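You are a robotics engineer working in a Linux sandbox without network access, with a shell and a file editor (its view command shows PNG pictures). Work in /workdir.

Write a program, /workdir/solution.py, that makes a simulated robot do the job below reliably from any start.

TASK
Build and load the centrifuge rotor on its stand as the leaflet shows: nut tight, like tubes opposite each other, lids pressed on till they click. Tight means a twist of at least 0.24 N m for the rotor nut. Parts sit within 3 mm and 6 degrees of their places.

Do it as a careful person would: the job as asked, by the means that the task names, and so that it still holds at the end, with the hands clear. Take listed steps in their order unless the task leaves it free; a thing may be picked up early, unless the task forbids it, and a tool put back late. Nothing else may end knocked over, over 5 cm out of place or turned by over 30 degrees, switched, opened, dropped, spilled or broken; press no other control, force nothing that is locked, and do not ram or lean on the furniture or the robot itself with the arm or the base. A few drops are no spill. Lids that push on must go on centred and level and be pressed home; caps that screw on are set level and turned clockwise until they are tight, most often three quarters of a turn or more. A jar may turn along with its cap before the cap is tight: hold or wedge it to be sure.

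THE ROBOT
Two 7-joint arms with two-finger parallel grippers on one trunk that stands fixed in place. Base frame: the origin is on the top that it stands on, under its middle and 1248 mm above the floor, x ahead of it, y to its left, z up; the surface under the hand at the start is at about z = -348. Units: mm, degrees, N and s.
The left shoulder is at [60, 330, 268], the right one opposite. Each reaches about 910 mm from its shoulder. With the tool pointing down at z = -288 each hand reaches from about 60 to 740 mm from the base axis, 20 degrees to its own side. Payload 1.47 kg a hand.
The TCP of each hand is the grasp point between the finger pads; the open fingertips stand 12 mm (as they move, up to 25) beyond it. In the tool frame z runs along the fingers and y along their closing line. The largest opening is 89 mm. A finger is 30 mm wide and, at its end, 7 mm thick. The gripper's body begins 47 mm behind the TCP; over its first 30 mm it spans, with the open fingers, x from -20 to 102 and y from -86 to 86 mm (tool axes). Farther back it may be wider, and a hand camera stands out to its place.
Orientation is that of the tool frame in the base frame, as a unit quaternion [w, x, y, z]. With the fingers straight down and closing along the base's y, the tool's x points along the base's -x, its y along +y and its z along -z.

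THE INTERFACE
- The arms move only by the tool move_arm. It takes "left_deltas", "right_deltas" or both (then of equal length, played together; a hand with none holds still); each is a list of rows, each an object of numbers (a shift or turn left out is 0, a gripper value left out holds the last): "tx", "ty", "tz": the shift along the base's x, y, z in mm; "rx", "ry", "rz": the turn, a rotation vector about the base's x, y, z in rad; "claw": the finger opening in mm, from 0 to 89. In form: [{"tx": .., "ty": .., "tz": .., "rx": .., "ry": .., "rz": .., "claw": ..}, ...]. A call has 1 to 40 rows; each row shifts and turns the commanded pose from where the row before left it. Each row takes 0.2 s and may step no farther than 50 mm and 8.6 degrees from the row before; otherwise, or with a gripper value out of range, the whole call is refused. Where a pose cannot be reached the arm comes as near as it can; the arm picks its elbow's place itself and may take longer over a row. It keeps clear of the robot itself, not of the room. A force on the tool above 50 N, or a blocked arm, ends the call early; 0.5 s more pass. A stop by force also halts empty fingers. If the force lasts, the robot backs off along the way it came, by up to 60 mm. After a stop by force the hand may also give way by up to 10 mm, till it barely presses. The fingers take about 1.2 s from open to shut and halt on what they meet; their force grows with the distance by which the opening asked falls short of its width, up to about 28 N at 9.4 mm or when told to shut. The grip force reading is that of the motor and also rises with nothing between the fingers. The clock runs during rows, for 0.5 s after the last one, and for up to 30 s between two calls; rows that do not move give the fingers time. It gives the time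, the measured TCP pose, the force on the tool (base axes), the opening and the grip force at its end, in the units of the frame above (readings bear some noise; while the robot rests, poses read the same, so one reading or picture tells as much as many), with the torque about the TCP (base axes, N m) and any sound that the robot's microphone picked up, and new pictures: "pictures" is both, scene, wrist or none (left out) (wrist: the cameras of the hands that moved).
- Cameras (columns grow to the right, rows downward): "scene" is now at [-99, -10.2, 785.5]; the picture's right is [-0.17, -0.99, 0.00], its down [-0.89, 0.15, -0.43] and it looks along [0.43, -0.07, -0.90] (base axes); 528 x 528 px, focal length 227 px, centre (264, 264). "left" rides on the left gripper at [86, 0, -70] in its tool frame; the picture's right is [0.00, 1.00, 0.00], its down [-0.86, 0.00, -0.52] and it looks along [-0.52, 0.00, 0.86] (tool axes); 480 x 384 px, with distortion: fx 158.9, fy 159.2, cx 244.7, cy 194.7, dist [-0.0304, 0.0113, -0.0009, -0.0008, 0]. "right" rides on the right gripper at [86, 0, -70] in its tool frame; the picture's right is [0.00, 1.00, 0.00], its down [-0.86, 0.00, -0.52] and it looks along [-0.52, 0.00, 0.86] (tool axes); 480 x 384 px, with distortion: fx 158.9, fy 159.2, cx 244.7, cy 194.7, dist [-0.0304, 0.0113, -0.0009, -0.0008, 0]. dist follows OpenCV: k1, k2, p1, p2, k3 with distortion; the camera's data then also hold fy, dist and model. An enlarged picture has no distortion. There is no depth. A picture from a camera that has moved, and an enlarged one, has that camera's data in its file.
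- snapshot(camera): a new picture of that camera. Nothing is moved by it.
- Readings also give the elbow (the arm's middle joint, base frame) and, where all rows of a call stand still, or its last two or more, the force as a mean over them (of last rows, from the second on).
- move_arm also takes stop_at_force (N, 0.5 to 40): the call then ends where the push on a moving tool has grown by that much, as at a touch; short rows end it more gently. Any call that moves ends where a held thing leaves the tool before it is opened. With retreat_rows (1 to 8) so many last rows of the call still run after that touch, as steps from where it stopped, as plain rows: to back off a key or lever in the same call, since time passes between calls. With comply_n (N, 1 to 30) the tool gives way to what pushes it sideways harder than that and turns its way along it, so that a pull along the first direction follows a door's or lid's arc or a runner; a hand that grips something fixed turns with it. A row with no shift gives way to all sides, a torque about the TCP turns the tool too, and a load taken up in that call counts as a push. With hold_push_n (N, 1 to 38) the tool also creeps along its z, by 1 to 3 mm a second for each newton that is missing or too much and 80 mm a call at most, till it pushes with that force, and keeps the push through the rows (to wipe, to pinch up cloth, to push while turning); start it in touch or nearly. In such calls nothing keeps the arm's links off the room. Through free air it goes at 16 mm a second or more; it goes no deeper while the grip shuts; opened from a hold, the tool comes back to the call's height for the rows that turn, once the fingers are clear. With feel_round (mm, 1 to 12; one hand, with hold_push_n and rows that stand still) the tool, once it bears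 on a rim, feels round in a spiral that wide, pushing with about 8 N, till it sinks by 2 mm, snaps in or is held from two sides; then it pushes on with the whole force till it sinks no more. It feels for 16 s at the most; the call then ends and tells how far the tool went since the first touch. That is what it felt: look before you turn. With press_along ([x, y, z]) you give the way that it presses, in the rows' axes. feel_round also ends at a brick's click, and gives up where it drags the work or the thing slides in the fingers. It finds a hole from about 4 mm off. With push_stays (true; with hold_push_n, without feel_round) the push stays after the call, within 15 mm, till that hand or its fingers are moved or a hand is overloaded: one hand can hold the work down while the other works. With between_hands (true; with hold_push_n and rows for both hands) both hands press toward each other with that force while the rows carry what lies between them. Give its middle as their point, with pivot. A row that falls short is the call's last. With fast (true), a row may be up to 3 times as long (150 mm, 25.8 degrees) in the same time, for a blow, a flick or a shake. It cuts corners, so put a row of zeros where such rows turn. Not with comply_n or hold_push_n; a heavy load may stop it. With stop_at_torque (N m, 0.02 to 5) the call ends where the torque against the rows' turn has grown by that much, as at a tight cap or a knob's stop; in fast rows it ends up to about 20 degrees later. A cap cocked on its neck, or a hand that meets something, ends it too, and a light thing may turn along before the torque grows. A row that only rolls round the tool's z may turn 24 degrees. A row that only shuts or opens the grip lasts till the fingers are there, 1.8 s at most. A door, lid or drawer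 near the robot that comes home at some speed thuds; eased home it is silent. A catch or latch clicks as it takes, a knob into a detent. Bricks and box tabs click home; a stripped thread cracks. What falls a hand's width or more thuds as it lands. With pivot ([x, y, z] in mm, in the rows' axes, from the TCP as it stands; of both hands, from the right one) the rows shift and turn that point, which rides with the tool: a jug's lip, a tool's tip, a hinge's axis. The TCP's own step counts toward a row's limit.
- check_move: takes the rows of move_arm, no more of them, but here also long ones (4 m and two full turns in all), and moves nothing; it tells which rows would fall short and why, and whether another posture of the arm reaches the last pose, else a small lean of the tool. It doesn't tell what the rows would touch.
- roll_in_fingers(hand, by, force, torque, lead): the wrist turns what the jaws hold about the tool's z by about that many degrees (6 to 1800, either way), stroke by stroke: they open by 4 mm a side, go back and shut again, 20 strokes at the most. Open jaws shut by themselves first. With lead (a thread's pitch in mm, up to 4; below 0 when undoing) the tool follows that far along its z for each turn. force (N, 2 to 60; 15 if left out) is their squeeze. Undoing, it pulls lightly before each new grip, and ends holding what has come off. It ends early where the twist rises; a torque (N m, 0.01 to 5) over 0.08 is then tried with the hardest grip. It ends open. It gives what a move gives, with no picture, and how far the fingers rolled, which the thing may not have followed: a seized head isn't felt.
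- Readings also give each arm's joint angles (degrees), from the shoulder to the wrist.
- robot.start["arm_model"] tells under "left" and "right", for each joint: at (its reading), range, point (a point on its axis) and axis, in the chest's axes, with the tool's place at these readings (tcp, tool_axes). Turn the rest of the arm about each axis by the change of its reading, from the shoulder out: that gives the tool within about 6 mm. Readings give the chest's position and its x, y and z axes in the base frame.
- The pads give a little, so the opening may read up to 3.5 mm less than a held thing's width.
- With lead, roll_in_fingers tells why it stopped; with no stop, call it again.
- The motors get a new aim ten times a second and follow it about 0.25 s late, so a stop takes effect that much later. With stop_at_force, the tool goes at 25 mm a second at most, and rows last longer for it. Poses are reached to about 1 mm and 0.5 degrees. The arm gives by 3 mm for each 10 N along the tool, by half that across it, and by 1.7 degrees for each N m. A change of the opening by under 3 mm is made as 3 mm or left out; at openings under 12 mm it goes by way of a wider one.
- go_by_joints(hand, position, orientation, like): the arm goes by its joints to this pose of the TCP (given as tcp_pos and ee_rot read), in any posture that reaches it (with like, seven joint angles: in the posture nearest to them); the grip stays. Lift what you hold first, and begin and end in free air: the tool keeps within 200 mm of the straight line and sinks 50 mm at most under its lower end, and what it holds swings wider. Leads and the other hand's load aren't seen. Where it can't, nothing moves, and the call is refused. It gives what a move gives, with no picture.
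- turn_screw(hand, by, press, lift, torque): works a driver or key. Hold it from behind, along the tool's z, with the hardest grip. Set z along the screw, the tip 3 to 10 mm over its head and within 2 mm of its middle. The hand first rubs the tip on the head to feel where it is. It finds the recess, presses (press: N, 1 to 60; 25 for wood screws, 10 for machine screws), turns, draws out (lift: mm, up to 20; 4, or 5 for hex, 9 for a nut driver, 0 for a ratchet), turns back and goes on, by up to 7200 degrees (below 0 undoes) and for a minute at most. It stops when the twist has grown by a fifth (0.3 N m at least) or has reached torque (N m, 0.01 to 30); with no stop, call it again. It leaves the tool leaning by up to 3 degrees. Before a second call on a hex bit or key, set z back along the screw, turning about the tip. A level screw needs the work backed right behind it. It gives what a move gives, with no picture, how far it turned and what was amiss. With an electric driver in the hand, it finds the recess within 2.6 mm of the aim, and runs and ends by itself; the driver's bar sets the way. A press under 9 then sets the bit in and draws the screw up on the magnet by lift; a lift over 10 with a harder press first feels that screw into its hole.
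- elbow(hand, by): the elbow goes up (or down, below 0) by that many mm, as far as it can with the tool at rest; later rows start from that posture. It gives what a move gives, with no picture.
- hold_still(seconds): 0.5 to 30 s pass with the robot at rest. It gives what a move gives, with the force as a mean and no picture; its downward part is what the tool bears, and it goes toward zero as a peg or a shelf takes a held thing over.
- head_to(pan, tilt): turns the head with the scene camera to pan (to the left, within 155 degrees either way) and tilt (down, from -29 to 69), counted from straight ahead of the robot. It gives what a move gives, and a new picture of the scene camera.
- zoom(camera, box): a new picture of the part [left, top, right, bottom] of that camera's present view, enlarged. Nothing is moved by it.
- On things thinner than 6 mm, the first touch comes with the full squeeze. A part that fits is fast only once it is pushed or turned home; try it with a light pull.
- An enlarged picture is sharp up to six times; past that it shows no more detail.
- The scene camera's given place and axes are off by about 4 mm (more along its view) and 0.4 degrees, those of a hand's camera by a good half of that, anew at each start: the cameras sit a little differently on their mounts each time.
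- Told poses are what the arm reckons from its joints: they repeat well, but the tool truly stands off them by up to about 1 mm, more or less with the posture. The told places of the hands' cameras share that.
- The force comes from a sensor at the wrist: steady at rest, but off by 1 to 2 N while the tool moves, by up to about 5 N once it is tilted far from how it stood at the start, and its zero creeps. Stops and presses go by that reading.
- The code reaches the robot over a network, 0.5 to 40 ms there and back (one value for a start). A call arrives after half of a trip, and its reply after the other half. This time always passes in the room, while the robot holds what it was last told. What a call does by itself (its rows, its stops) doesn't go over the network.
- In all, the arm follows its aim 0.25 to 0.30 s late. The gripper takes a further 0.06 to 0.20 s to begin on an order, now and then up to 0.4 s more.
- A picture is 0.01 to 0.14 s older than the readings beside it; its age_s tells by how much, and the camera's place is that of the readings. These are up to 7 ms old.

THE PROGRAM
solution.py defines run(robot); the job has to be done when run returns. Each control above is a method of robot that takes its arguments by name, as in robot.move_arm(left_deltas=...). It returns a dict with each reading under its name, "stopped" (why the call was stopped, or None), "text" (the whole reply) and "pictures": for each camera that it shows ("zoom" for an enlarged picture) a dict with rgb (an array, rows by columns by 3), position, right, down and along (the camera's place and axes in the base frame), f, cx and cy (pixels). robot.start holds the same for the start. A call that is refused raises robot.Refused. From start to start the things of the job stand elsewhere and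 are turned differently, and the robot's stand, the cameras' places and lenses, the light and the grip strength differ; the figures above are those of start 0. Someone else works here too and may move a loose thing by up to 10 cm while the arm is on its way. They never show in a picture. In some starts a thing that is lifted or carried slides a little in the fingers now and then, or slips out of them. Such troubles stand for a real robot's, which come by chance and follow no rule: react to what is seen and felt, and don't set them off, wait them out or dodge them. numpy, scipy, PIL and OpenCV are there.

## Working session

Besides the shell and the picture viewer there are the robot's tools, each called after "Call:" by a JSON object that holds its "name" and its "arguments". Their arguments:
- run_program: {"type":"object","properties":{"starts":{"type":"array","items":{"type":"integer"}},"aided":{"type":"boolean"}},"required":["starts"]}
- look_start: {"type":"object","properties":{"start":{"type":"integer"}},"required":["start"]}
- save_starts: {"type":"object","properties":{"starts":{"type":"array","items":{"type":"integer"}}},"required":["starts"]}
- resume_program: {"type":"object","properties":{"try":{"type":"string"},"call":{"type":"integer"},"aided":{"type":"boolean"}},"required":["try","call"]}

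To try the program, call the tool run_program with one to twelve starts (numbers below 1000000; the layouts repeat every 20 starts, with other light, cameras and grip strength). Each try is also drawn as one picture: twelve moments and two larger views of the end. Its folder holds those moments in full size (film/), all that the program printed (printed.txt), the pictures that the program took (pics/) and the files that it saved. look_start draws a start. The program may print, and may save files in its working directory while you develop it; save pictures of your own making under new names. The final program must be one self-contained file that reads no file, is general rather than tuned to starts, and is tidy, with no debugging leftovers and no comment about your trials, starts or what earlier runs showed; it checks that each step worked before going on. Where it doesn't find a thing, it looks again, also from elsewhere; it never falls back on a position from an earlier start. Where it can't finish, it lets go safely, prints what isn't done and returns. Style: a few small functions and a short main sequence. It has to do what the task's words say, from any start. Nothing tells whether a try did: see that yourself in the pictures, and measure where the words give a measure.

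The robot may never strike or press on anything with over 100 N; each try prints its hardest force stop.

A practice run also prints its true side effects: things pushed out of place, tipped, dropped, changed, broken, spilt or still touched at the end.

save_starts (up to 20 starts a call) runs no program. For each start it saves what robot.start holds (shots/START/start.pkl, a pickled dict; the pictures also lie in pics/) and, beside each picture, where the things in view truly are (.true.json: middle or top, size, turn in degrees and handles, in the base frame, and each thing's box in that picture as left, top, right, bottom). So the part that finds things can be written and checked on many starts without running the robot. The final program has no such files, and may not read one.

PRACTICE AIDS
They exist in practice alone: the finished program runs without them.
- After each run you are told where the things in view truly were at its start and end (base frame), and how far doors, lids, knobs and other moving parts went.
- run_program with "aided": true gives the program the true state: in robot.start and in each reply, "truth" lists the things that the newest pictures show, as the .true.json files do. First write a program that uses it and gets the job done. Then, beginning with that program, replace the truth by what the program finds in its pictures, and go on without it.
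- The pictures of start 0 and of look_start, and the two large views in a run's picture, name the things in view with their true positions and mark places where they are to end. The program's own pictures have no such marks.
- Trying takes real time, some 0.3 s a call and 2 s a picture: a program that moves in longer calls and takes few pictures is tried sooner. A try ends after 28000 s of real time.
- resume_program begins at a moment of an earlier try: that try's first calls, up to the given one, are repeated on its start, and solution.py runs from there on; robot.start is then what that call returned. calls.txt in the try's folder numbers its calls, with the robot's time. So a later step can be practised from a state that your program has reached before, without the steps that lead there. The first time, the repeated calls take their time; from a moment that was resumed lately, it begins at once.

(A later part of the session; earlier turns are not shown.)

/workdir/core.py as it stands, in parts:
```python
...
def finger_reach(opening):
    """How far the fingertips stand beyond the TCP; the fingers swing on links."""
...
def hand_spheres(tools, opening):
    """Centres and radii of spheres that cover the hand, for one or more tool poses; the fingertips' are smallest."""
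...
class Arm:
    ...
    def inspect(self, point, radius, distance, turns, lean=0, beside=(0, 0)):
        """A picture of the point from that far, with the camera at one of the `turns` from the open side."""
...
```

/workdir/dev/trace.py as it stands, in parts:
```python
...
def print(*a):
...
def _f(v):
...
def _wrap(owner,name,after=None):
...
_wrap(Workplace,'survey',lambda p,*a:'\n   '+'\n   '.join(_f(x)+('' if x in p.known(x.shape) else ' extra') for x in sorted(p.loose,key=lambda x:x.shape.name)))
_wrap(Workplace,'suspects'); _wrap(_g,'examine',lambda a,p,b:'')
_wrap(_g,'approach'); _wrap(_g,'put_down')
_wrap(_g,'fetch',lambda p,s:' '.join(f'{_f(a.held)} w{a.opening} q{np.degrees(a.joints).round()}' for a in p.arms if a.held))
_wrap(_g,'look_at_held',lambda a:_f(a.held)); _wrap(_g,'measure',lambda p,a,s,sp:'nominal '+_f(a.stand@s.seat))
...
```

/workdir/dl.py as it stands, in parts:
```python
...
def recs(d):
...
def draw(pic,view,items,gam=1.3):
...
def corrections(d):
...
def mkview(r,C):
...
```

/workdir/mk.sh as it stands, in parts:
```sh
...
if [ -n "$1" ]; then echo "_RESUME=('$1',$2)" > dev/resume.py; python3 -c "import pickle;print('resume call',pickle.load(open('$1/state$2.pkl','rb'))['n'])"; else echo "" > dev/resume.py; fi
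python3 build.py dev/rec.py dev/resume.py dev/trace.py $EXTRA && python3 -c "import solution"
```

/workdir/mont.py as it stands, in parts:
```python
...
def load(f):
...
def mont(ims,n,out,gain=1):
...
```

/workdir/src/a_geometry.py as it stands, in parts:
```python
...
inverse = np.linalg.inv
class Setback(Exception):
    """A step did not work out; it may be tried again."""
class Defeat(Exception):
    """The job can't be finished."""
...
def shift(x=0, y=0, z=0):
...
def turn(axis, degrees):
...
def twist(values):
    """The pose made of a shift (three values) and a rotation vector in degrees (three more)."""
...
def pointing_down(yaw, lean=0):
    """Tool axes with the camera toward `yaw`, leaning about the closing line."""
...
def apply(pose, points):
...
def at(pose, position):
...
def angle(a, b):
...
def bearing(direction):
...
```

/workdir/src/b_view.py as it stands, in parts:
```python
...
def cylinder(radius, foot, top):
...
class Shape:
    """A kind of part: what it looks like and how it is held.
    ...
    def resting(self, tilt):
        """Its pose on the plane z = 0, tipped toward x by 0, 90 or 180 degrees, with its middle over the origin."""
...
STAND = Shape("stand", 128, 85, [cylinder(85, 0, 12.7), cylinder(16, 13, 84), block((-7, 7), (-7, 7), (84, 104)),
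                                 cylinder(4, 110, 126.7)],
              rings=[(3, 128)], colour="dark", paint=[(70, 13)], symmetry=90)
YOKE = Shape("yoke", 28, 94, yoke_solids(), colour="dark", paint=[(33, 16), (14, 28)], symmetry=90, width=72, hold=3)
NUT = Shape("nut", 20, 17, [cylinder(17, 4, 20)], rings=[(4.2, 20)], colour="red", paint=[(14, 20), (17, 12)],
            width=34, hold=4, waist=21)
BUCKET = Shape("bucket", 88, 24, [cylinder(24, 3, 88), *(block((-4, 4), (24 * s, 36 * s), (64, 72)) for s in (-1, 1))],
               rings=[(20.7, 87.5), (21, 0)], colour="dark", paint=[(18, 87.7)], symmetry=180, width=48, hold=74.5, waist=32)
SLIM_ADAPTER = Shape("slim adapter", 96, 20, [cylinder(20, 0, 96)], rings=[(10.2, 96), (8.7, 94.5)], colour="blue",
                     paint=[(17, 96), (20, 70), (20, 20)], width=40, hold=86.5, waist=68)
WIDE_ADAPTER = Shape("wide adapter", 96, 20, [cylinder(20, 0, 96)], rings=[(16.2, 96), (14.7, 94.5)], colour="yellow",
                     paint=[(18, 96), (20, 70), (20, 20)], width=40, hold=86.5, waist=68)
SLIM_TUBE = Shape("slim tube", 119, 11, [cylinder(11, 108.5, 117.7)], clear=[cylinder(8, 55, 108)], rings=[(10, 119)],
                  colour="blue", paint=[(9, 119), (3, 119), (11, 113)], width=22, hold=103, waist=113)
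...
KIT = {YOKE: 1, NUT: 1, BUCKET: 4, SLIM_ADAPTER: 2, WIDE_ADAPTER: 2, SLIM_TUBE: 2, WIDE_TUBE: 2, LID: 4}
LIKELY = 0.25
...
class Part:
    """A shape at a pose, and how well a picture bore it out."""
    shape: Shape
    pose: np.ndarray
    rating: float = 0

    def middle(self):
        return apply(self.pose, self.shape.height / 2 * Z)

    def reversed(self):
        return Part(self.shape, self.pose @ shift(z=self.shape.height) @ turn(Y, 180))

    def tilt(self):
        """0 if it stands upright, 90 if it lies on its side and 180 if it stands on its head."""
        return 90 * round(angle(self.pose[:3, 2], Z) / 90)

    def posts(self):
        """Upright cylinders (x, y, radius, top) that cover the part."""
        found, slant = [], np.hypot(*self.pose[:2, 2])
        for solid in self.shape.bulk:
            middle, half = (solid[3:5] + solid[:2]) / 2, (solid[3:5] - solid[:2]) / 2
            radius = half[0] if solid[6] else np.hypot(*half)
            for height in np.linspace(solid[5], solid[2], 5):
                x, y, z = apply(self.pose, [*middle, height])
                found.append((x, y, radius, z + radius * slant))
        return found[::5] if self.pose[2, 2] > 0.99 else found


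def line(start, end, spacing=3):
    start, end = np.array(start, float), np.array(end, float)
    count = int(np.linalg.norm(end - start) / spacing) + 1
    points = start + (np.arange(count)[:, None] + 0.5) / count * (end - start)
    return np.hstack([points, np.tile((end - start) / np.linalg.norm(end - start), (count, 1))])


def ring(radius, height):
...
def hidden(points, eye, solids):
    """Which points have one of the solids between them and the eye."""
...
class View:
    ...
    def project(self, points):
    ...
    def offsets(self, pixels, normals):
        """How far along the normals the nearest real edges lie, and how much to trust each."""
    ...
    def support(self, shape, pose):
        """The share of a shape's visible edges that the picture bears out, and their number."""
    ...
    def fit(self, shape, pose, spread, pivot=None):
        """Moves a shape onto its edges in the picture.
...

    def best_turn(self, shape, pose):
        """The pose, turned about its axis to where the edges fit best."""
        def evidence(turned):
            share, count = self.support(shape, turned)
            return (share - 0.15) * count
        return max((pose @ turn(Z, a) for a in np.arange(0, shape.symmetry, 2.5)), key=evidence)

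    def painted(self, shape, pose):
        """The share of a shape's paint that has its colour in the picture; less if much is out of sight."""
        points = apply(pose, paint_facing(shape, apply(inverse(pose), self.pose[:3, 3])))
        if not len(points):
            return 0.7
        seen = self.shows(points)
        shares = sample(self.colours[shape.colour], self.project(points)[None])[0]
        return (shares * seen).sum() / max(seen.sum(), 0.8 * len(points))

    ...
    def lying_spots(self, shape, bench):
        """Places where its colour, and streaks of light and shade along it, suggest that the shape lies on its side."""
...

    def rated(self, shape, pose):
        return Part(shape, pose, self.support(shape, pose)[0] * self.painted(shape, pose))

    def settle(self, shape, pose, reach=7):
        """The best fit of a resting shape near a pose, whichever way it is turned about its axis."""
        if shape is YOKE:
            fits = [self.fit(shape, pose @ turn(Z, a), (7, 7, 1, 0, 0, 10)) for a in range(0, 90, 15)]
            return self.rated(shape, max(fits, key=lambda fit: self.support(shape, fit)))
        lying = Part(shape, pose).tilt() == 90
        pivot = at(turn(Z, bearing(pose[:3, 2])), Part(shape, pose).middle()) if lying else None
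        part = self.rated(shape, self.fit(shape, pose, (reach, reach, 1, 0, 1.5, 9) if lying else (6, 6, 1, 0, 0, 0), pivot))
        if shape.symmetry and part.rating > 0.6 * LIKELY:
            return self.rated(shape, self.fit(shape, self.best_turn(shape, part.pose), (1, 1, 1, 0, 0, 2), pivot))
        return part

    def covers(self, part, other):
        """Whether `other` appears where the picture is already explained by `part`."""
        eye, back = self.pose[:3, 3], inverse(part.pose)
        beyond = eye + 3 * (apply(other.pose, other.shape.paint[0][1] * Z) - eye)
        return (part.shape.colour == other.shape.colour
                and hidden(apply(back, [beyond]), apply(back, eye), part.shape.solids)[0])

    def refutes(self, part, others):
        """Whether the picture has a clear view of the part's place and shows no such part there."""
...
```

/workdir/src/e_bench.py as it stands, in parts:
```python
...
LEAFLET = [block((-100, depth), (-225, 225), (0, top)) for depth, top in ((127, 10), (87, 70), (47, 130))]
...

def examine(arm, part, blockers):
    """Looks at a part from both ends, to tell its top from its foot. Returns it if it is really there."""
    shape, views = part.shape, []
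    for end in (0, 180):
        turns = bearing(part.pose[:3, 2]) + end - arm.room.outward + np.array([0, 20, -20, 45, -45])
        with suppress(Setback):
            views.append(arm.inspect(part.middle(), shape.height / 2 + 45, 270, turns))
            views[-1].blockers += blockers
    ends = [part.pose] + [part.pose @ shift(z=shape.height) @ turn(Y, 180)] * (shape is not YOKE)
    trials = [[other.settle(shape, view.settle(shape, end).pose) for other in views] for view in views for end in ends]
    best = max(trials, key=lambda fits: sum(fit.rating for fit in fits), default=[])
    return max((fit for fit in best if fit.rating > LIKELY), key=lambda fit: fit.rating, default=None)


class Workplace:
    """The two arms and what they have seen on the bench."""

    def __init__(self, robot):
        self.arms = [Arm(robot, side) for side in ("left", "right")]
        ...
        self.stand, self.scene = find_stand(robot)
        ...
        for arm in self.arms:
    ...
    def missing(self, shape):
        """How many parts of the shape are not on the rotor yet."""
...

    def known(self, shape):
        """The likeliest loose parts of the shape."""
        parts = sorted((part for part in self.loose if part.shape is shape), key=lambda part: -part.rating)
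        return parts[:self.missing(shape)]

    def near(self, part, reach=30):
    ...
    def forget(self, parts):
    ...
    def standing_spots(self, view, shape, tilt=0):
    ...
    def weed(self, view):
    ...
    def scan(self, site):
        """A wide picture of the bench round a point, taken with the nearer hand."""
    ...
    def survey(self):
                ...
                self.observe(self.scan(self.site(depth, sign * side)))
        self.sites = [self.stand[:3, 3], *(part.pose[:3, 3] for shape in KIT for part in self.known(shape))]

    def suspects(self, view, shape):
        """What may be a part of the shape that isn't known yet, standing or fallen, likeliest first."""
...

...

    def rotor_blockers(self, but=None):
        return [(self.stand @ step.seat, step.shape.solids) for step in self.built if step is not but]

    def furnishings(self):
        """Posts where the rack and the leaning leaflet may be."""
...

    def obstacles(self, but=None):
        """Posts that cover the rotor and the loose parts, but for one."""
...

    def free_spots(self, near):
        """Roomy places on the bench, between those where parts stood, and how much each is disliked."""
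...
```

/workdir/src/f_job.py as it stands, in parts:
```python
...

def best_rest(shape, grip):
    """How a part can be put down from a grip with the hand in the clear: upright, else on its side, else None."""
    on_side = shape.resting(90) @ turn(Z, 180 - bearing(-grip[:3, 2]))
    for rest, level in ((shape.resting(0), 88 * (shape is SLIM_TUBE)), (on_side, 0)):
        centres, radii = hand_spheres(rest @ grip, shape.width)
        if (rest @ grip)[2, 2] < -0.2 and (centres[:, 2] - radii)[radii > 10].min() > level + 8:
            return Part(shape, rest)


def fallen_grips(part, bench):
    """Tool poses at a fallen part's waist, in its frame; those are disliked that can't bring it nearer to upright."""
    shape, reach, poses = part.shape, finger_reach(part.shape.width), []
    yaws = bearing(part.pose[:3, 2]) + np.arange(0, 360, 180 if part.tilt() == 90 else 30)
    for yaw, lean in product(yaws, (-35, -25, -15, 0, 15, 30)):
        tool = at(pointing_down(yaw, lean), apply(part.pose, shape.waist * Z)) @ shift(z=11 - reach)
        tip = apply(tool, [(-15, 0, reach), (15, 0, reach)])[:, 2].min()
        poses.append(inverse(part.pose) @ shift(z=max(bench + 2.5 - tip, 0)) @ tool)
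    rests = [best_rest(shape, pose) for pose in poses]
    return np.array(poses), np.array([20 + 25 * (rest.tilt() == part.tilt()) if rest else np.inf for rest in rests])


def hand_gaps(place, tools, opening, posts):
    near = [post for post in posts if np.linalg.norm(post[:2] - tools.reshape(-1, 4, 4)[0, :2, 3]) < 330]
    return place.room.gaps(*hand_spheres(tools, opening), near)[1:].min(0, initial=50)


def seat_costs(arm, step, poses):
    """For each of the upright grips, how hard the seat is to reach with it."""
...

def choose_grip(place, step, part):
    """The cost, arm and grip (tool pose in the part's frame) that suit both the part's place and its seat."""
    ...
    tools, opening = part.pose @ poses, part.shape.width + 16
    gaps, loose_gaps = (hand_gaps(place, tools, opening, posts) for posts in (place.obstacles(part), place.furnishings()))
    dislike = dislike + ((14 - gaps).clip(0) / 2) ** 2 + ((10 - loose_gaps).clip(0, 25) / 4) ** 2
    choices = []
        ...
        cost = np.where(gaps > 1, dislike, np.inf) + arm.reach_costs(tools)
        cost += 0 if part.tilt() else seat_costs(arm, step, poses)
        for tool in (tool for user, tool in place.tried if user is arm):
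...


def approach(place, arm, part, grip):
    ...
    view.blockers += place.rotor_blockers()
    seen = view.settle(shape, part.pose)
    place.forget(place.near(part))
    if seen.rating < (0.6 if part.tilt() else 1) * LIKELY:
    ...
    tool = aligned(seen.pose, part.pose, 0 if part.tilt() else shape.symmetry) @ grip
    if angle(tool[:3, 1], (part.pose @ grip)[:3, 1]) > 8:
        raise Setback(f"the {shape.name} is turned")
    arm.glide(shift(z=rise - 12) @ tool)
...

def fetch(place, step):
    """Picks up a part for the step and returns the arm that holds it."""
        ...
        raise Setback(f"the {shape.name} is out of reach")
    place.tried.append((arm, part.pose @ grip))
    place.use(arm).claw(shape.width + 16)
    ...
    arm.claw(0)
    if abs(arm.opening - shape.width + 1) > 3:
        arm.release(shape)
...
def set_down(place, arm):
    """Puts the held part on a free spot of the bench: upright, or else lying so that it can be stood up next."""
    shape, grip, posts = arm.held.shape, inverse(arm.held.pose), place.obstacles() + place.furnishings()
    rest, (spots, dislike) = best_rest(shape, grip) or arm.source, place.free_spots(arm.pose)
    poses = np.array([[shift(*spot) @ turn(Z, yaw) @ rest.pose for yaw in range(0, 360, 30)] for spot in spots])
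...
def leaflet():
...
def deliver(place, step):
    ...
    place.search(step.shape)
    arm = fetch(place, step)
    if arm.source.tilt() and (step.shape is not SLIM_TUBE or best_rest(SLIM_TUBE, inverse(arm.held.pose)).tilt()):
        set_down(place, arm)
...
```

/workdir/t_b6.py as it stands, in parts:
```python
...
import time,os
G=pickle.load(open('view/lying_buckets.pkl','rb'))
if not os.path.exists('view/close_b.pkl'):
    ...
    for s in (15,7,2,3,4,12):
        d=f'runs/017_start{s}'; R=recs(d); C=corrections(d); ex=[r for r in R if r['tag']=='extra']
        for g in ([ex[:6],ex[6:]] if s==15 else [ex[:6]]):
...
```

View /workdir/view/m.png

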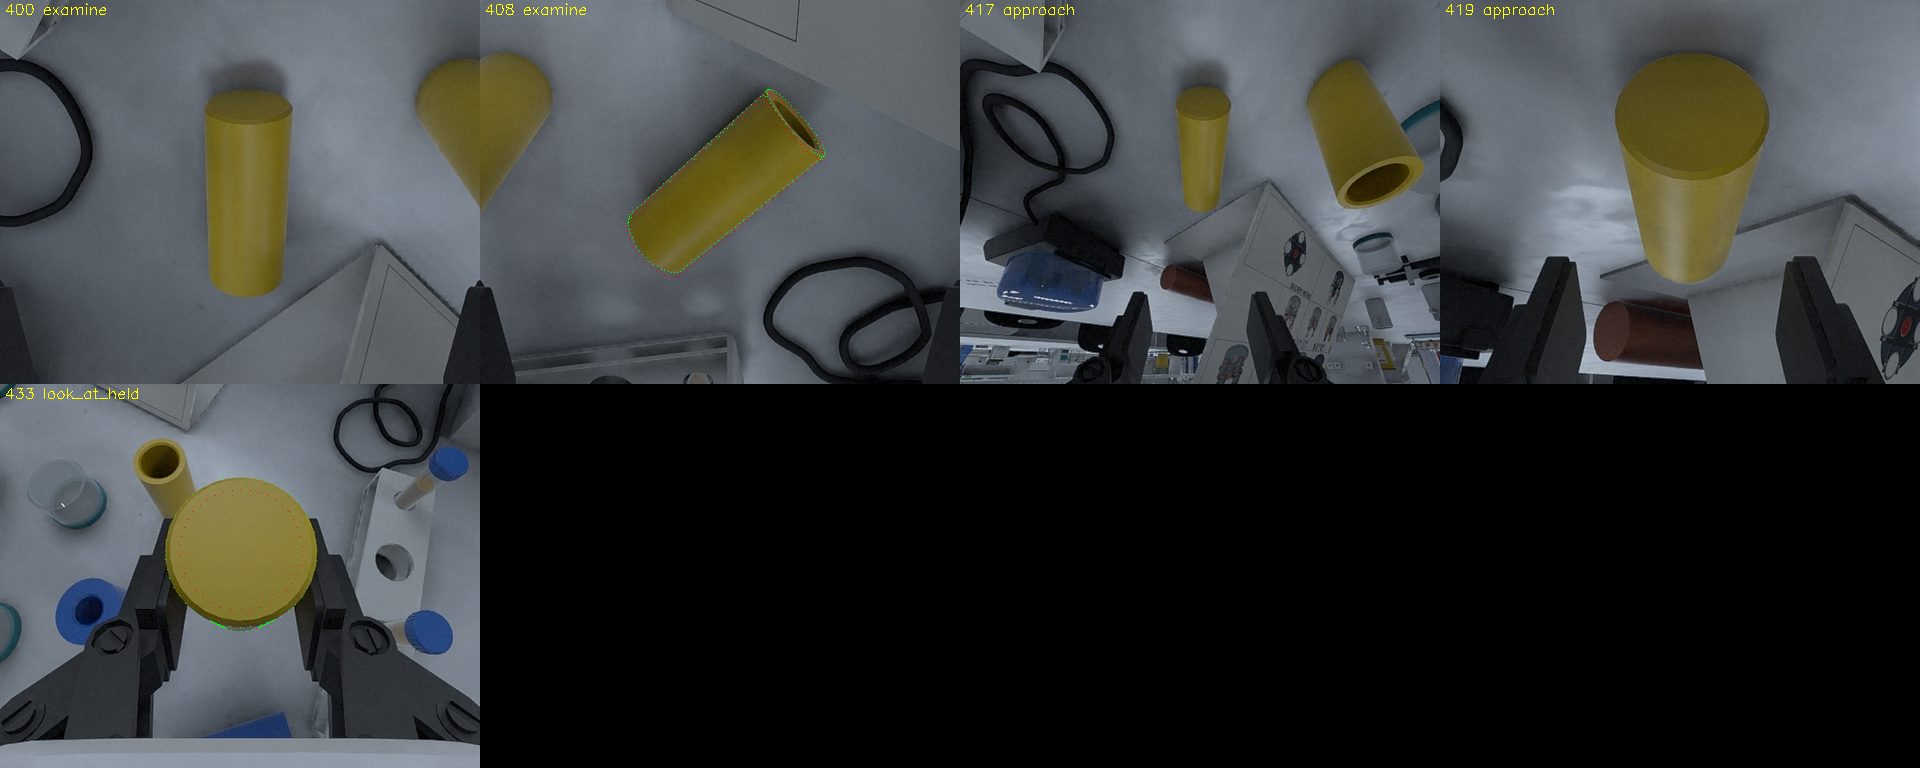

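```bash
cd /workdir && export OMP_NUM_THREADS=1 OPENBLAS_NUM_THREADS=1 && python3 show.py runs/017_start12 4 378-386 399 414 432 446 | cut -c1-150
```

```text
378 examine tcp [ 384.9 -200.5 -176.9] yaw -0.1 rotor nut [333.0, -197.0, -338.0] 154.0 180
386 examine tcp [ 282.  -179.6 -176.2] yaw 160.0 rotor nut [333.0, -197.0, -338.0] 154.0 180
399 approach tcp [ 331.8 -191.4 -293.1] yaw 89.8 rotor nut [333.0, -197.0, -338.0] 154.0 180
414 look_at_held tcp [ 422.9 -165.5 -185.3] yaw 150.4 rotor nut [404.0, -155.0, -192.0] -120.0 90
432 approach tcp [ 388.7 -146.2 -274.5] yaw 149.9 rotor nut [404.0, -155.0, -331.0] -122.0 90
446 look_at_held tcp [ 363.4 -197.  -180.5] yaw -119.5 rotor nut [357.0, -209.0, -200.0] -15.0 0
```

View /workdir/view/m.png

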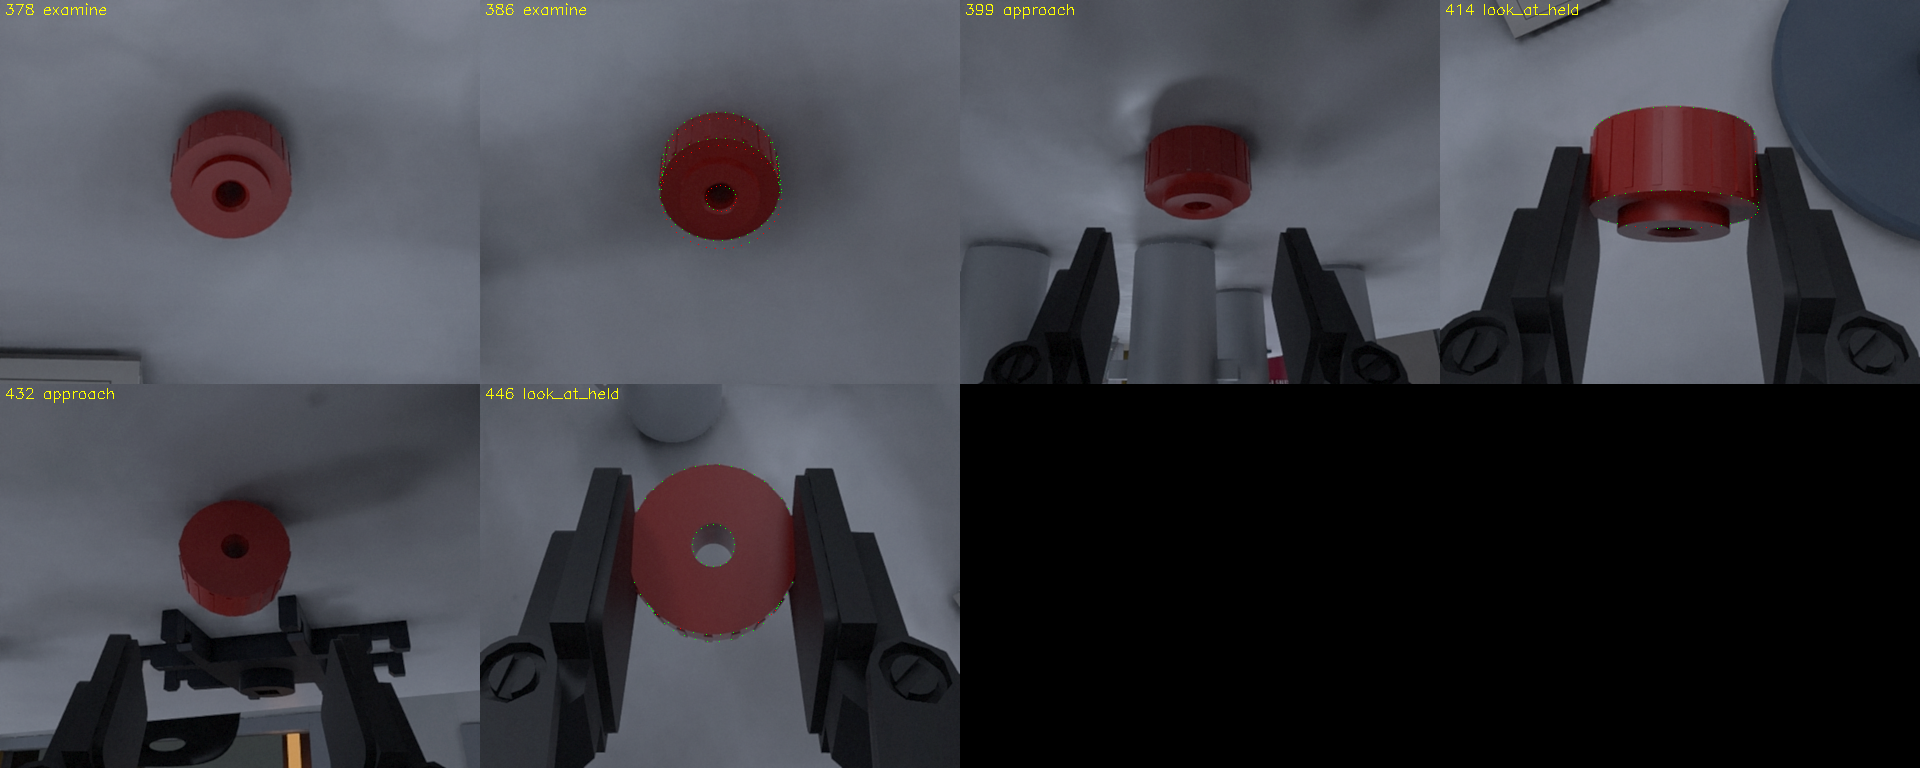

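```bash
cd /workdir && export OMP_NUM_THREADS=1 OPENBLAS_NUM_THREADS=1 && cat > t.py <<'E'
from dl import *
import dataclasses
def ringscore(v,pose,r,z,solids):
    sh=Shape('x',1,1,[cylinder(0.1,0,.1)],rings=[(r,z)]); e=ring(r,z); eye=apply(inverse(pose),v.pose[:3,3]); e=e[~hidden(e[:,:3],eye,solids)]
    px=v.project(apply(pose,e[:,:3])); al=v.project(apply(pose,e[:,:3]+.1*e[:,3:]))-px; n=al[:,::-1]*[1,-1]/np.linalg.norm(al,axis=1,keepdims=True)
    o,t=v.offsets(px,n); return (t*np.exp(-o**2/2)).mean()
d='runs/017_start12'; R={r['n']:r for r in recs(d)}; C=corrections(d)
for n in (378,386,399):
    v=mkview(R[n],C); p=v.settle(NUT,shift(333,-197,-348)@NUT.resting(180)).pose
    print(n,'collar',max((round(ringscore(v,p,r,0,[]),2),r) for r in np.arange(9,14,.25)),'hole',max((round(ringscore(v,p,r,0,[]),2),r) for r in np.arange(3,7,.25)))
d='runs/017_start7'; R={r['n']:r for r in recs(d)}; C=corrections(d)
sh=dataclasses.replace(WIDE_ADAPTER,solids=[cylinder(20,1.5,96)])
for n in (400,419):
    v=mkview(R[n],C); p=v.settle(sh,shift(244,234,-348)@turn(Z,225)@sh.resting(90)).pose
    print(n,sorted([(round(ringscore(v,p,r,z,[]),2),r,z) for r in np.arange(17,20.1,.5) for z in np.arange(0,2.6,.5)])[::-1][:6])
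d='runs/017_start3'; R={r['n']:r for r in recs(d)}; C=corrections(d); G=pickle.load(open('view/lying_buckets.pkl','rb'))
for n in (641,):
    v=mkview(R[n],C); p=v.settle(BUCKET,G[(3,641)]).pose
    print(n,sorted([(round(ringscore(v,p,r,z,[]),2),r,z) for r in np.arange(18,24.1,.5) for z in np.arange(0,5.6,.5)])[::-1][:8])
E
python3 t.py | sed 's/np.float64//g'
```

```text
378 collar ((0.43), (11.25)) hole ((0.72), (5.25))
386 collar ((0.36), (11.25)) hole ((0.46), (4.0))
399 collar ((0.81), (11.25)) hole ((0.6), (5.0))
400 [((0.62), (20.0), (1.5)), ((0.6), (18.5), (0.0)), ((0.59), (19.0), (0.0)), ((0.55), (20.0), (1.0)), ((0.46), (19.5), (2.0)), ((0.46), (18.0), (0.0))]
419 [((0.8), (20.0), (1.5)), ((0.6), (20.0), (2.0)), ((0.6), (20.0), (1.0)), ((0.45), (18.5), (0.0)), ((0.34), (20.0), (2.5)), ((0.33), (19.5), (1.0))]
641 [((0.56), (24.0), (3.0)), ((0.45), (24.0), (3.5)), ((0.44), (21.0), (0.0)), ((0.43), (23.5), (3.0)), ((0.41), (23.5), (3.5)), ((0.39), (22.0), (0.5)), ((0.38), (24.0), (2.5)), ((0.38), (21.5), (0.0))]
```

```bash
cd /workdir && python3 - <<'E'
def edit(p,pairs):
    s=open(p).read()
    for a,b in pairs:
        if isinstance(a,tuple):
            i=s.index(a[0]); j=s.index(a[1],i); s=s[:i]+b+s[j:]
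        else:
            assert s.count(a)==1,(p,a,s.count(a)); s=s.replace(a,b)
    open(p,'w').write(s)
open('ed.py','w').write('''def edit(p,pairs):
    s=open(p).read()
    for a,b in pairs:
        if isinstance(a,tuple):
            i=s.index(a[0]); j=s.index(a[1],i) if a[1] else len(s); s=s[:i]+b+s[j:]
        else:
            assert s.count(a)==1,(p,a,s.count(a)); s=s.replace(a,b)
    open(p,'w').write(s)
''')
edit('src/b_view.py',[
(('NUT = Shape(','BUCKET = Shape('),'''NUT = Shape("nut", 20, 17, [cylinder(17, 4, 20), cylinder(11.2, 0, 4)], rings=[(4.2, 20), (5.1, 0)],
            colour="red", paint=[(14, 20), (17, 12)], width=34, hold=4, waist=21)
'''),
(('SLIM_ADAPTER = Shape(','SLIM_TUBE = Shape('),'''SLIM_ADAPTER = Shape("slim adapter", 96, 20, [cylinder(20, 1.5, 96)], rings=[(10.2, 96), (8.7, 94.5), (18.6, 0)],
                     colour="blue", paint=[(17, 96), (20, 70), (20, 20)], width=40, hold=86.5, waist=68)
WIDE_ADAPTER = Shape("wide adapter", 96, 20, [cylinder(20, 1.5, 96)], rings=[(16.2, 96), (14.7, 94.5), (18.6, 0)],
                     colour="yellow", paint=[(18, 96), (20, 70), (20, 20)], width=40, hold=86.5, waist=68)
'''),
('''    """A shape at a pose, and how well a picture bore it out."""
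    shape: Shape
    pose: np.ndarray
    rating: float = 0
''','''    """A shape at a pose, and how well a picture bore it out: as a share, and weighed by the edges in view."""
    shape: Shape
    pose: np.ndarray
    rating: float = 0
    evidence: float = 0
'''),
(('    def reversed(self):','    def tilt(self):'),'''    def ends(self):
        """Its pose, and that with top and foot swapped."""
        return [self.pose] + [self.pose @ shift(z=self.shape.height) @ turn(Y, 180)] * (self.shape is not YOKE)

'''),
(('    def best_turn(self','    def painted(self'),''),
(('    def rated(self','    def covers(self'),'''    def rated(self, shape, pose):
        share, count = self.support(shape, pose)
        rating = share * self.painted(shape, pose)
        return Part(shape, pose, rating, (rating - 0.15) * count)

    def settle(self, shape, pose, reach=7, rise=0):
        """The best fit of a resting shape within `reach` of a pose, whichever way it is turned about its axis.

        With `rise` it may rest that much higher, or askew, as on top of another thing.
        """
        if shape is YOKE:
            spread = 7, 7, 1 + rise, rise / 2, rise / 2, 10
            return likeliest(self.rated(shape, self.fit(shape, pose @ turn(Z, a), spread)) for a in range(0, 90, 15))
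        lying = Part(shape, pose).tilt() == 90
        pivot = at(turn(Z, bearing(pose[:3, 2])), Part(shape, pose).middle())
        turns = (0, 1.5 + rise, 9) if lying else (rise / 2, rise / 2, 0)
        part = self.rated(shape, self.fit(shape, pose, (reach, reach, 1 + rise, *turns), pivot))
        if shape.symmetry and part.rating > 0.4 * LIKELY:
            part = likeliest(self.rated(shape, part.pose @ turn(Z, a)) for a in np.arange(0, shape.symmetry, 2.5))
            return self.rated(shape, self.fit(shape, part.pose, (1, 1, 1, 0, 0, 2), part.pose @ shift(z=shape.height / 2)))
        return part

'''),
('''def line(start, end, spacing=3):''','''def likeliest(parts):
    return max(parts, key=lambda part: part.evidence)


def line(start, end, spacing=3):'''),
])
edit('src/e_bench.py',[
(('def examine(','class Workplace'),''),
('''    def known(self, shape):
        """The likeliest loose parts of the shape."""
        parts = sorted((part for part in self.loose if part.shape is shape), key=lambda part: -part.rating)
        return parts[:self.missing(shape)]
''','''    def known(self, *shapes):
        """The likeliest loose parts of the shapes."""
        ranked = sorted(self.loose, key=lambda part: -part.rating)
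        return [part for shape in shapes for part in [p for p in ranked if p.shape is shape][:self.missing(shape)]]
'''),
('for shape in KIT for part in self.known(shape))]','for part in self.known(*KIT))]'),
(('    def suspects(self','    def rotor_blockers('),'''    def screen(self, view):
        """Leaves out of a picture what is hidden by the rotor, the known parts and the leaflet."""
        view.blockers += [*self.rotor_blockers(), *((part.pose, part.shape.bulk) for part in self.known(*KIT))]

    def explained(self, view, part):
        return any(view.covers(other, part) for other in self.known(*KIT))

    def suspects(self, view, shape):
        """What may be a part of the shape that isn't known yet, standing or fallen, likeliest first."""
        self.weed(view)
        self.screen(view)
        view.blockers.append((at(turn(Z, self.room.outward), self.site(0, 0)), LEAFLET))
        spots = self.standing_spots(view, shape)
        if shape is not YOKE:
            spots += self.standing_spots(view, shape, 180) + view.lying_spots(shape, self.room.bench)
        spots = [spot for spot in spots if not self.explained(view, spot)]
        for spot in spots:
            spot.rating = max(view.settle(shape, end, 16).rating for end in spot.ends())
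        return sorted((spot for spot in spots if spot.rating > 0.4 * LIKELY), key=lambda spot: -spot.rating)

    def examine(self, suspect):
        """Looks at a suspect from both ends, and notes how it rests if it is really there."""
        arm, shape, views, trials = self.active, suspect.shape, [], []
        for end in (0, 180):
            turns = bearing(suspect.pose[:3, 2]) + end - self.room.outward + np.array([0, 20, -20, 45, -45, 90, -90])
            with suppress(Setback):
                views.append(arm.inspect(suspect.middle(), shape.height / 2 + 50, 300, turns, -10))
                self.screen(views[-1])
        for view, end, (rise, trust) in product(views, suspect.ends(), ((0, 1), (15, 0.8))):
            pose = view.settle(shape, end, 20, rise).pose
            fits = [fit for other in views if not self.explained(other, fit := other.settle(shape, pose, 3))]
            if sum(fit.rating for fit in fits) > LIKELY * len(views):
                best = likeliest(fits)
                trials.append(Part(shape, best.pose, best.rating, trust * sum(fit.evidence for fit in fits)))
        if trials:
            self.forget(self.near(likeliest(trials)))
            self.loose.append(likeliest(trials))

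    def search(self, shape):
        """Looks farther and farther round the hand's place till no part of the shape is unaccounted for."""
        here, examined = np.array([*self.active.pose[:2, 3], self.room.bench]), []
        sites = [self.site(*where) for where in product((130, 300, 470), (-540, -330, -120, 120, 330, 540))]
        for site in [here, *sorted(sites, key=lambda site: np.linalg.norm(site - here))]:
            if len(self.known(shape)) == self.missing(shape):
                break
            with suppress(Setback):
                suspects = self.suspects(self.scan(site), shape)
                for suspect in [s for s in suspects if all(np.linalg.norm(s.pose - o.pose) > 12 for o in examined)][:2]:
                    if len(self.known(shape)) < self.missing(shape) and not self.near(suspect):
                        examined.append(suspect)
                        self.examine(suspect)
        if not self.known(shape):
            raise Defeat(f"no {shape.name} is to be seen")

'''),
(('    def obstacles(self','    def free_spots('),'''    def obstacles(self, but=()):
        """Posts that cover the rotor and the loose parts, but for some."""
        parts = [Part(STAND, self.stand), *(Part(step.shape, self.stand @ step.seat) for step in self.built)]
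        return [post for part in parts + self.known(*KIT) if part not in but for post in part.posts()]

'''),
])
edit('src/e_bench.py',[('Leaves out of a picture what is hidden by the rotor, the known parts and the leaflet.','Leaves out of a picture what is hidden by the rotor and the known parts.'),
(' and not self.near(suspect):',':')])
edit('src/f_job.py',[
(('def best_rest(','def hand_gaps('),'''def best_rest(shape, grip):
    """How a part is put down from a grip: upright if it can, else on its side. Rated 0 if neither leaves the hand room."""
    on_side = shape.resting(90) @ turn(Z, 180 - bearing(-grip[:3, 2]))
    for rest, level in ((shape.resting(0), 90 * (shape is SLIM_TUBE)), (on_side, 0)):
        centres, radii = hand_spheres(rest @ grip, shape.width)
        if (rest @ grip)[2, 2] < -0.2 and (centres[:, 2] - radii - 8 * (radii > 10)).min() > level:
            return Part(shape, rest, 1)
    return Part(shape, on_side)


def fallen_grips(part, bench):
    """Tool poses on a fallen part, in its frame; those are disliked that can't bring it nearer to upright."""
    shape, lying, reach = part.shape, part.tilt() == 90, finger_reach(part.shape.width)
    yaws = bearing(part.pose[:3, 2]) + np.arange(0, 360, 180 if lying else 30)
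    heights = [height for height in (shape.waist, shape.height / 2, shape.height / 5) if lying or height < 45]
    poses, dislike = [], []
    for height, yaw, lean in product(heights, yaws, (-35, -25, -15, 0, 15, 30)):
        tool = at(pointing_down(yaw, lean), apply(part.pose, height * Z)) @ shift(z=11 - reach)
        tip = apply(tool, [(-15, 0, reach), (15, 0, reach)])[:, 2].min()
        poses.append(inverse(part.pose) @ shift(z=max(bench + 2.5 - tip, 0)) @ tool)
        rest = best_rest(shape, poses[-1])
        dislike.append(20 + 25 * (rest.tilt() == part.tilt()) + 6 * (height != shape.waist) if rest.rating else np.inf)
    return np.array(poses), np.array(dislike)


'''),
('def choose_grip(place, step, part):','def choose_grip(place, part, step, ignore=()):'),
('''    gaps, loose_gaps = (hand_gaps(place, tools, opening, posts) for posts in (place.obstacles(part), place.furnishings()))
''','''    gaps = hand_gaps(place, tools, opening, place.obstacles(but=(part, *ignore)))
    loose_gaps = hand_gaps(place, tools, opening, place.furnishings())
'''),
('cost += 0 if part.tilt() else seat_costs(arm, step, poses)','cost += seat_costs(arm, step, poses) if step and not part.tilt() else 0'),
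('''    seen = view.settle(shape, part.pose)
''','''    seen = likeliest(view.settle(shape, end) for end in part.ends())
'''),
('''    if angle(tool[:3, 1], (part.pose @ grip)[:3, 1]) > 8:
''','''    if max(angle(tool[:3, i], (part.pose @ grip)[:3, i]) for i in (1, 2)) > 8:
'''),
(('def fetch(place, step):','    place.tried.append('),'''def make_room(place, part, step, cost):
    """Moves the part's nearest neighbour to a free spot if its neighbours make the grip much harder."""
    neighbours = [other for other in place.near(part, 150)
                  if other in place.known(*KIT) and other is not part and other.shape is not SLIM_TUBE]
    if cost > 25 and neighbours and choose_grip(place, part, step, neighbours)[0] < cost - 25:
        set_down(place, fetch(place, [min(neighbours, key=lambda other: np.linalg.norm(other.middle() - part.middle()))]))
        raise Setback(f"there was no room round the {part.shape.name}")


def fetch(place, parts, step=None):
    """Picks up the handiest of the parts, for the step or just to move it, and returns the arm that holds it."""
    cost, arm, grip, part = min(((*choose_grip(place, part, step), part) for part in parts), key=lambda choice: choice[0])
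    shape = part.shape
    if step:
        make_room(place, part, step, cost)
    if not np.isfinite(cost):
        place.forget([part])
        raise Setback(f"the {shape.name} is out of reach")
'''),
('if abs(arm.opening - shape.width + 1) > 3:','if not -4.5 - 5 * bool(part.tilt()) < arm.opening - shape.width < 4.5:'),
('best_rest(shape, grip) or arm.source, place','best_rest(shape, grip), place'),
('    arm = fetch(place, step)\n','    arm = fetch(place, place.known(step.shape), step)\n'),
])
edit('dev/trace.py',[("_wrap(_g,'examine',lambda a,p,b:'')","_wrap(Workplace,'examine',lambda p,s:_f(p.near(s,70)))"),("_wrap(_g,'fetch',lambda p,s:","_wrap(_g,'fetch',lambda p,*s:")])
E
grep -n "best_turn\|\.reversed" src/*.py; python3 build.py && python3 -c "import core"; grep -n "for shape in KIT for part" src/*.py
```

```text
(no output)
```

```bash
cd /workdir && export OMP_NUM_THREADS=1 OPENBLAS_NUM_THREADS=1 && cat > t_flip.py <<'E'
from dl import *
import sys,collections
names={s.name:s for s in KIT}; res=collections.defaultdict(list)
for d in sorted(glob.glob(sys.argv[1])):
    R=[r for r in recs(d) if r['tag']=='approach']; C=corrections(d)
    for l in open(d+'/log.txt'):
        m=re.match(r'#(\d+) approach .*-> <([a-z ]+) \[(.*?)\] r(\S+)>',l)
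        if not m or m[2]=='yoke': continue
        r=[r for r in R if r['n']<=int(m[1])][-1]; v=mkview(r,C); p=Part(names[m[2]],twist(np.array(m[3].split(),float)))
        a,b=(v.settle(p.shape,e) for e in p.ends()); res[m[2],p.tilt()].append((b.evidence/a.evidence,a.rating,d[5:],r['n']))
for k,v in sorted(res.items()):
    v.sort(reverse=True); print(k,len(v),'min rating %.2f'%min(x[1] for x in v),'worst ratios',' '.join('%.2f(%s#%d)'%(x[0],x[2][4:],x[3]) for x in v[:3]))
E
(python3 t_flip.py 'runs/015_*' > view/f1.txt &  python3 t_flip.py 'runs/017_*' > view/f2.txt; wait); cat view/f1.txt; echo; cat view/f2.txt
```

```text
('bucket', 0) 18 min rating 0.58 worst ratios 0.41(start4#964) 0.41(start9#337) 0.41(start15#461)
('lid', 0) 32 min rating 0.36 worst ratios -0.13(start15#315) -0.13(start15#369) -0.13(start15#342)
('lid', 90) 6 min rating 0.28 worst ratios -0.17(start7#634) -0.17(start2#717) -0.18(start15#424)
('lid', 180) 20 min rating 0.33 worst ratios -0.44(start2#638) -0.45(start2#293) -0.46(start2#198)
('nut', 0) 5 min rating 0.59 worst ratios 0.29(start2#827) 0.25(start9#562) 0.18(start15#624)
('nut', 90) 1 min rating 0.76 worst ratios 0.61(start12#432)
('nut', 180) 1 min rating 0.68 worst ratios 0.39(start12#399)
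('slim adapter', 0) 21 min rating 0.53 worst ratios 0.79(start9#401) 0.76(start9#511) 0.76(start9#536)
('slim adapter', 90) 4 min rating 0.55 worst ratios 1.10(start5#846) 0.87(start4#870) 0.83(start2#1022)
('slim tube', 0) 3 min rating 0.31 worst ratios -0.37(start7#667) -0.42(start9#937) -0.99(start9#871)
('slim tube', 90) 1 min rating 0.48 worst ratios -0.38(start7#715)
('wide adapter', 0) 6 min rating 0.56 worst ratios 0.73(start2#874) 0.64(start3#501) 0.61(start5#145)
('wide adapter', 90) 8 min rating 0.38 worst ratios 1.83(start7#419) 1.15(start15#589) 1.11(start2#915)
('wide tube', 0) 5 min rating 0.54 worst ratios -0.31(start5#280) -0.35(start15#141) -0.36(start7#744)
('wide tube', 90) 1 min rating 0.43 worst ratios -0.53(start9#226)
```

```bash
cd /workdir && export OMP_NUM_THREADS=1 OPENBLAS_NUM_THREADS=1 && cat > t.py <<'E'
from dl import *
names={s.name:s for s in KIT}; ims=[]
for s,n in ((15,589),(2,915),(5,846),(4,870)):
    d=f'runs/017_start{s}'; R=recs(d); C=corrections(d); r=[r for r in R if r['n']==n][0]; v=mkview(r,C)
    m=re.search(r'#%d approach .*-> <([a-z ]+) \[(.*?)\] r(\S+)>'%(n+2),open(d+'/log.txt').read()); p=Part(names[m[1]],twist(np.array(m[2].split(),float)))
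    for e in p.ends():
        f=v.settle(p.shape,e); im=draw(r['pic'],v,[(p.shape,f.pose)]); cv2.putText(im,f'{s} {f.rating:.2f} {f.evidence:.0f}',(4,14),0,.5,(0,255,255),1); ims.append(im)
    print([ (t['name'],t['tilt']) for q in R if n<q['n']<n+20 and q['tag']=='look_at_held' for t in q['truth'] if t['centre'][2]>-250])
mont(ims,4,'view/m.png')
E
python3 t.py
```

```text
[('wide bore adapter', 179)]
[('wide bore adapter', 179)]
[]
[('slim bore adapter', 91)]
```

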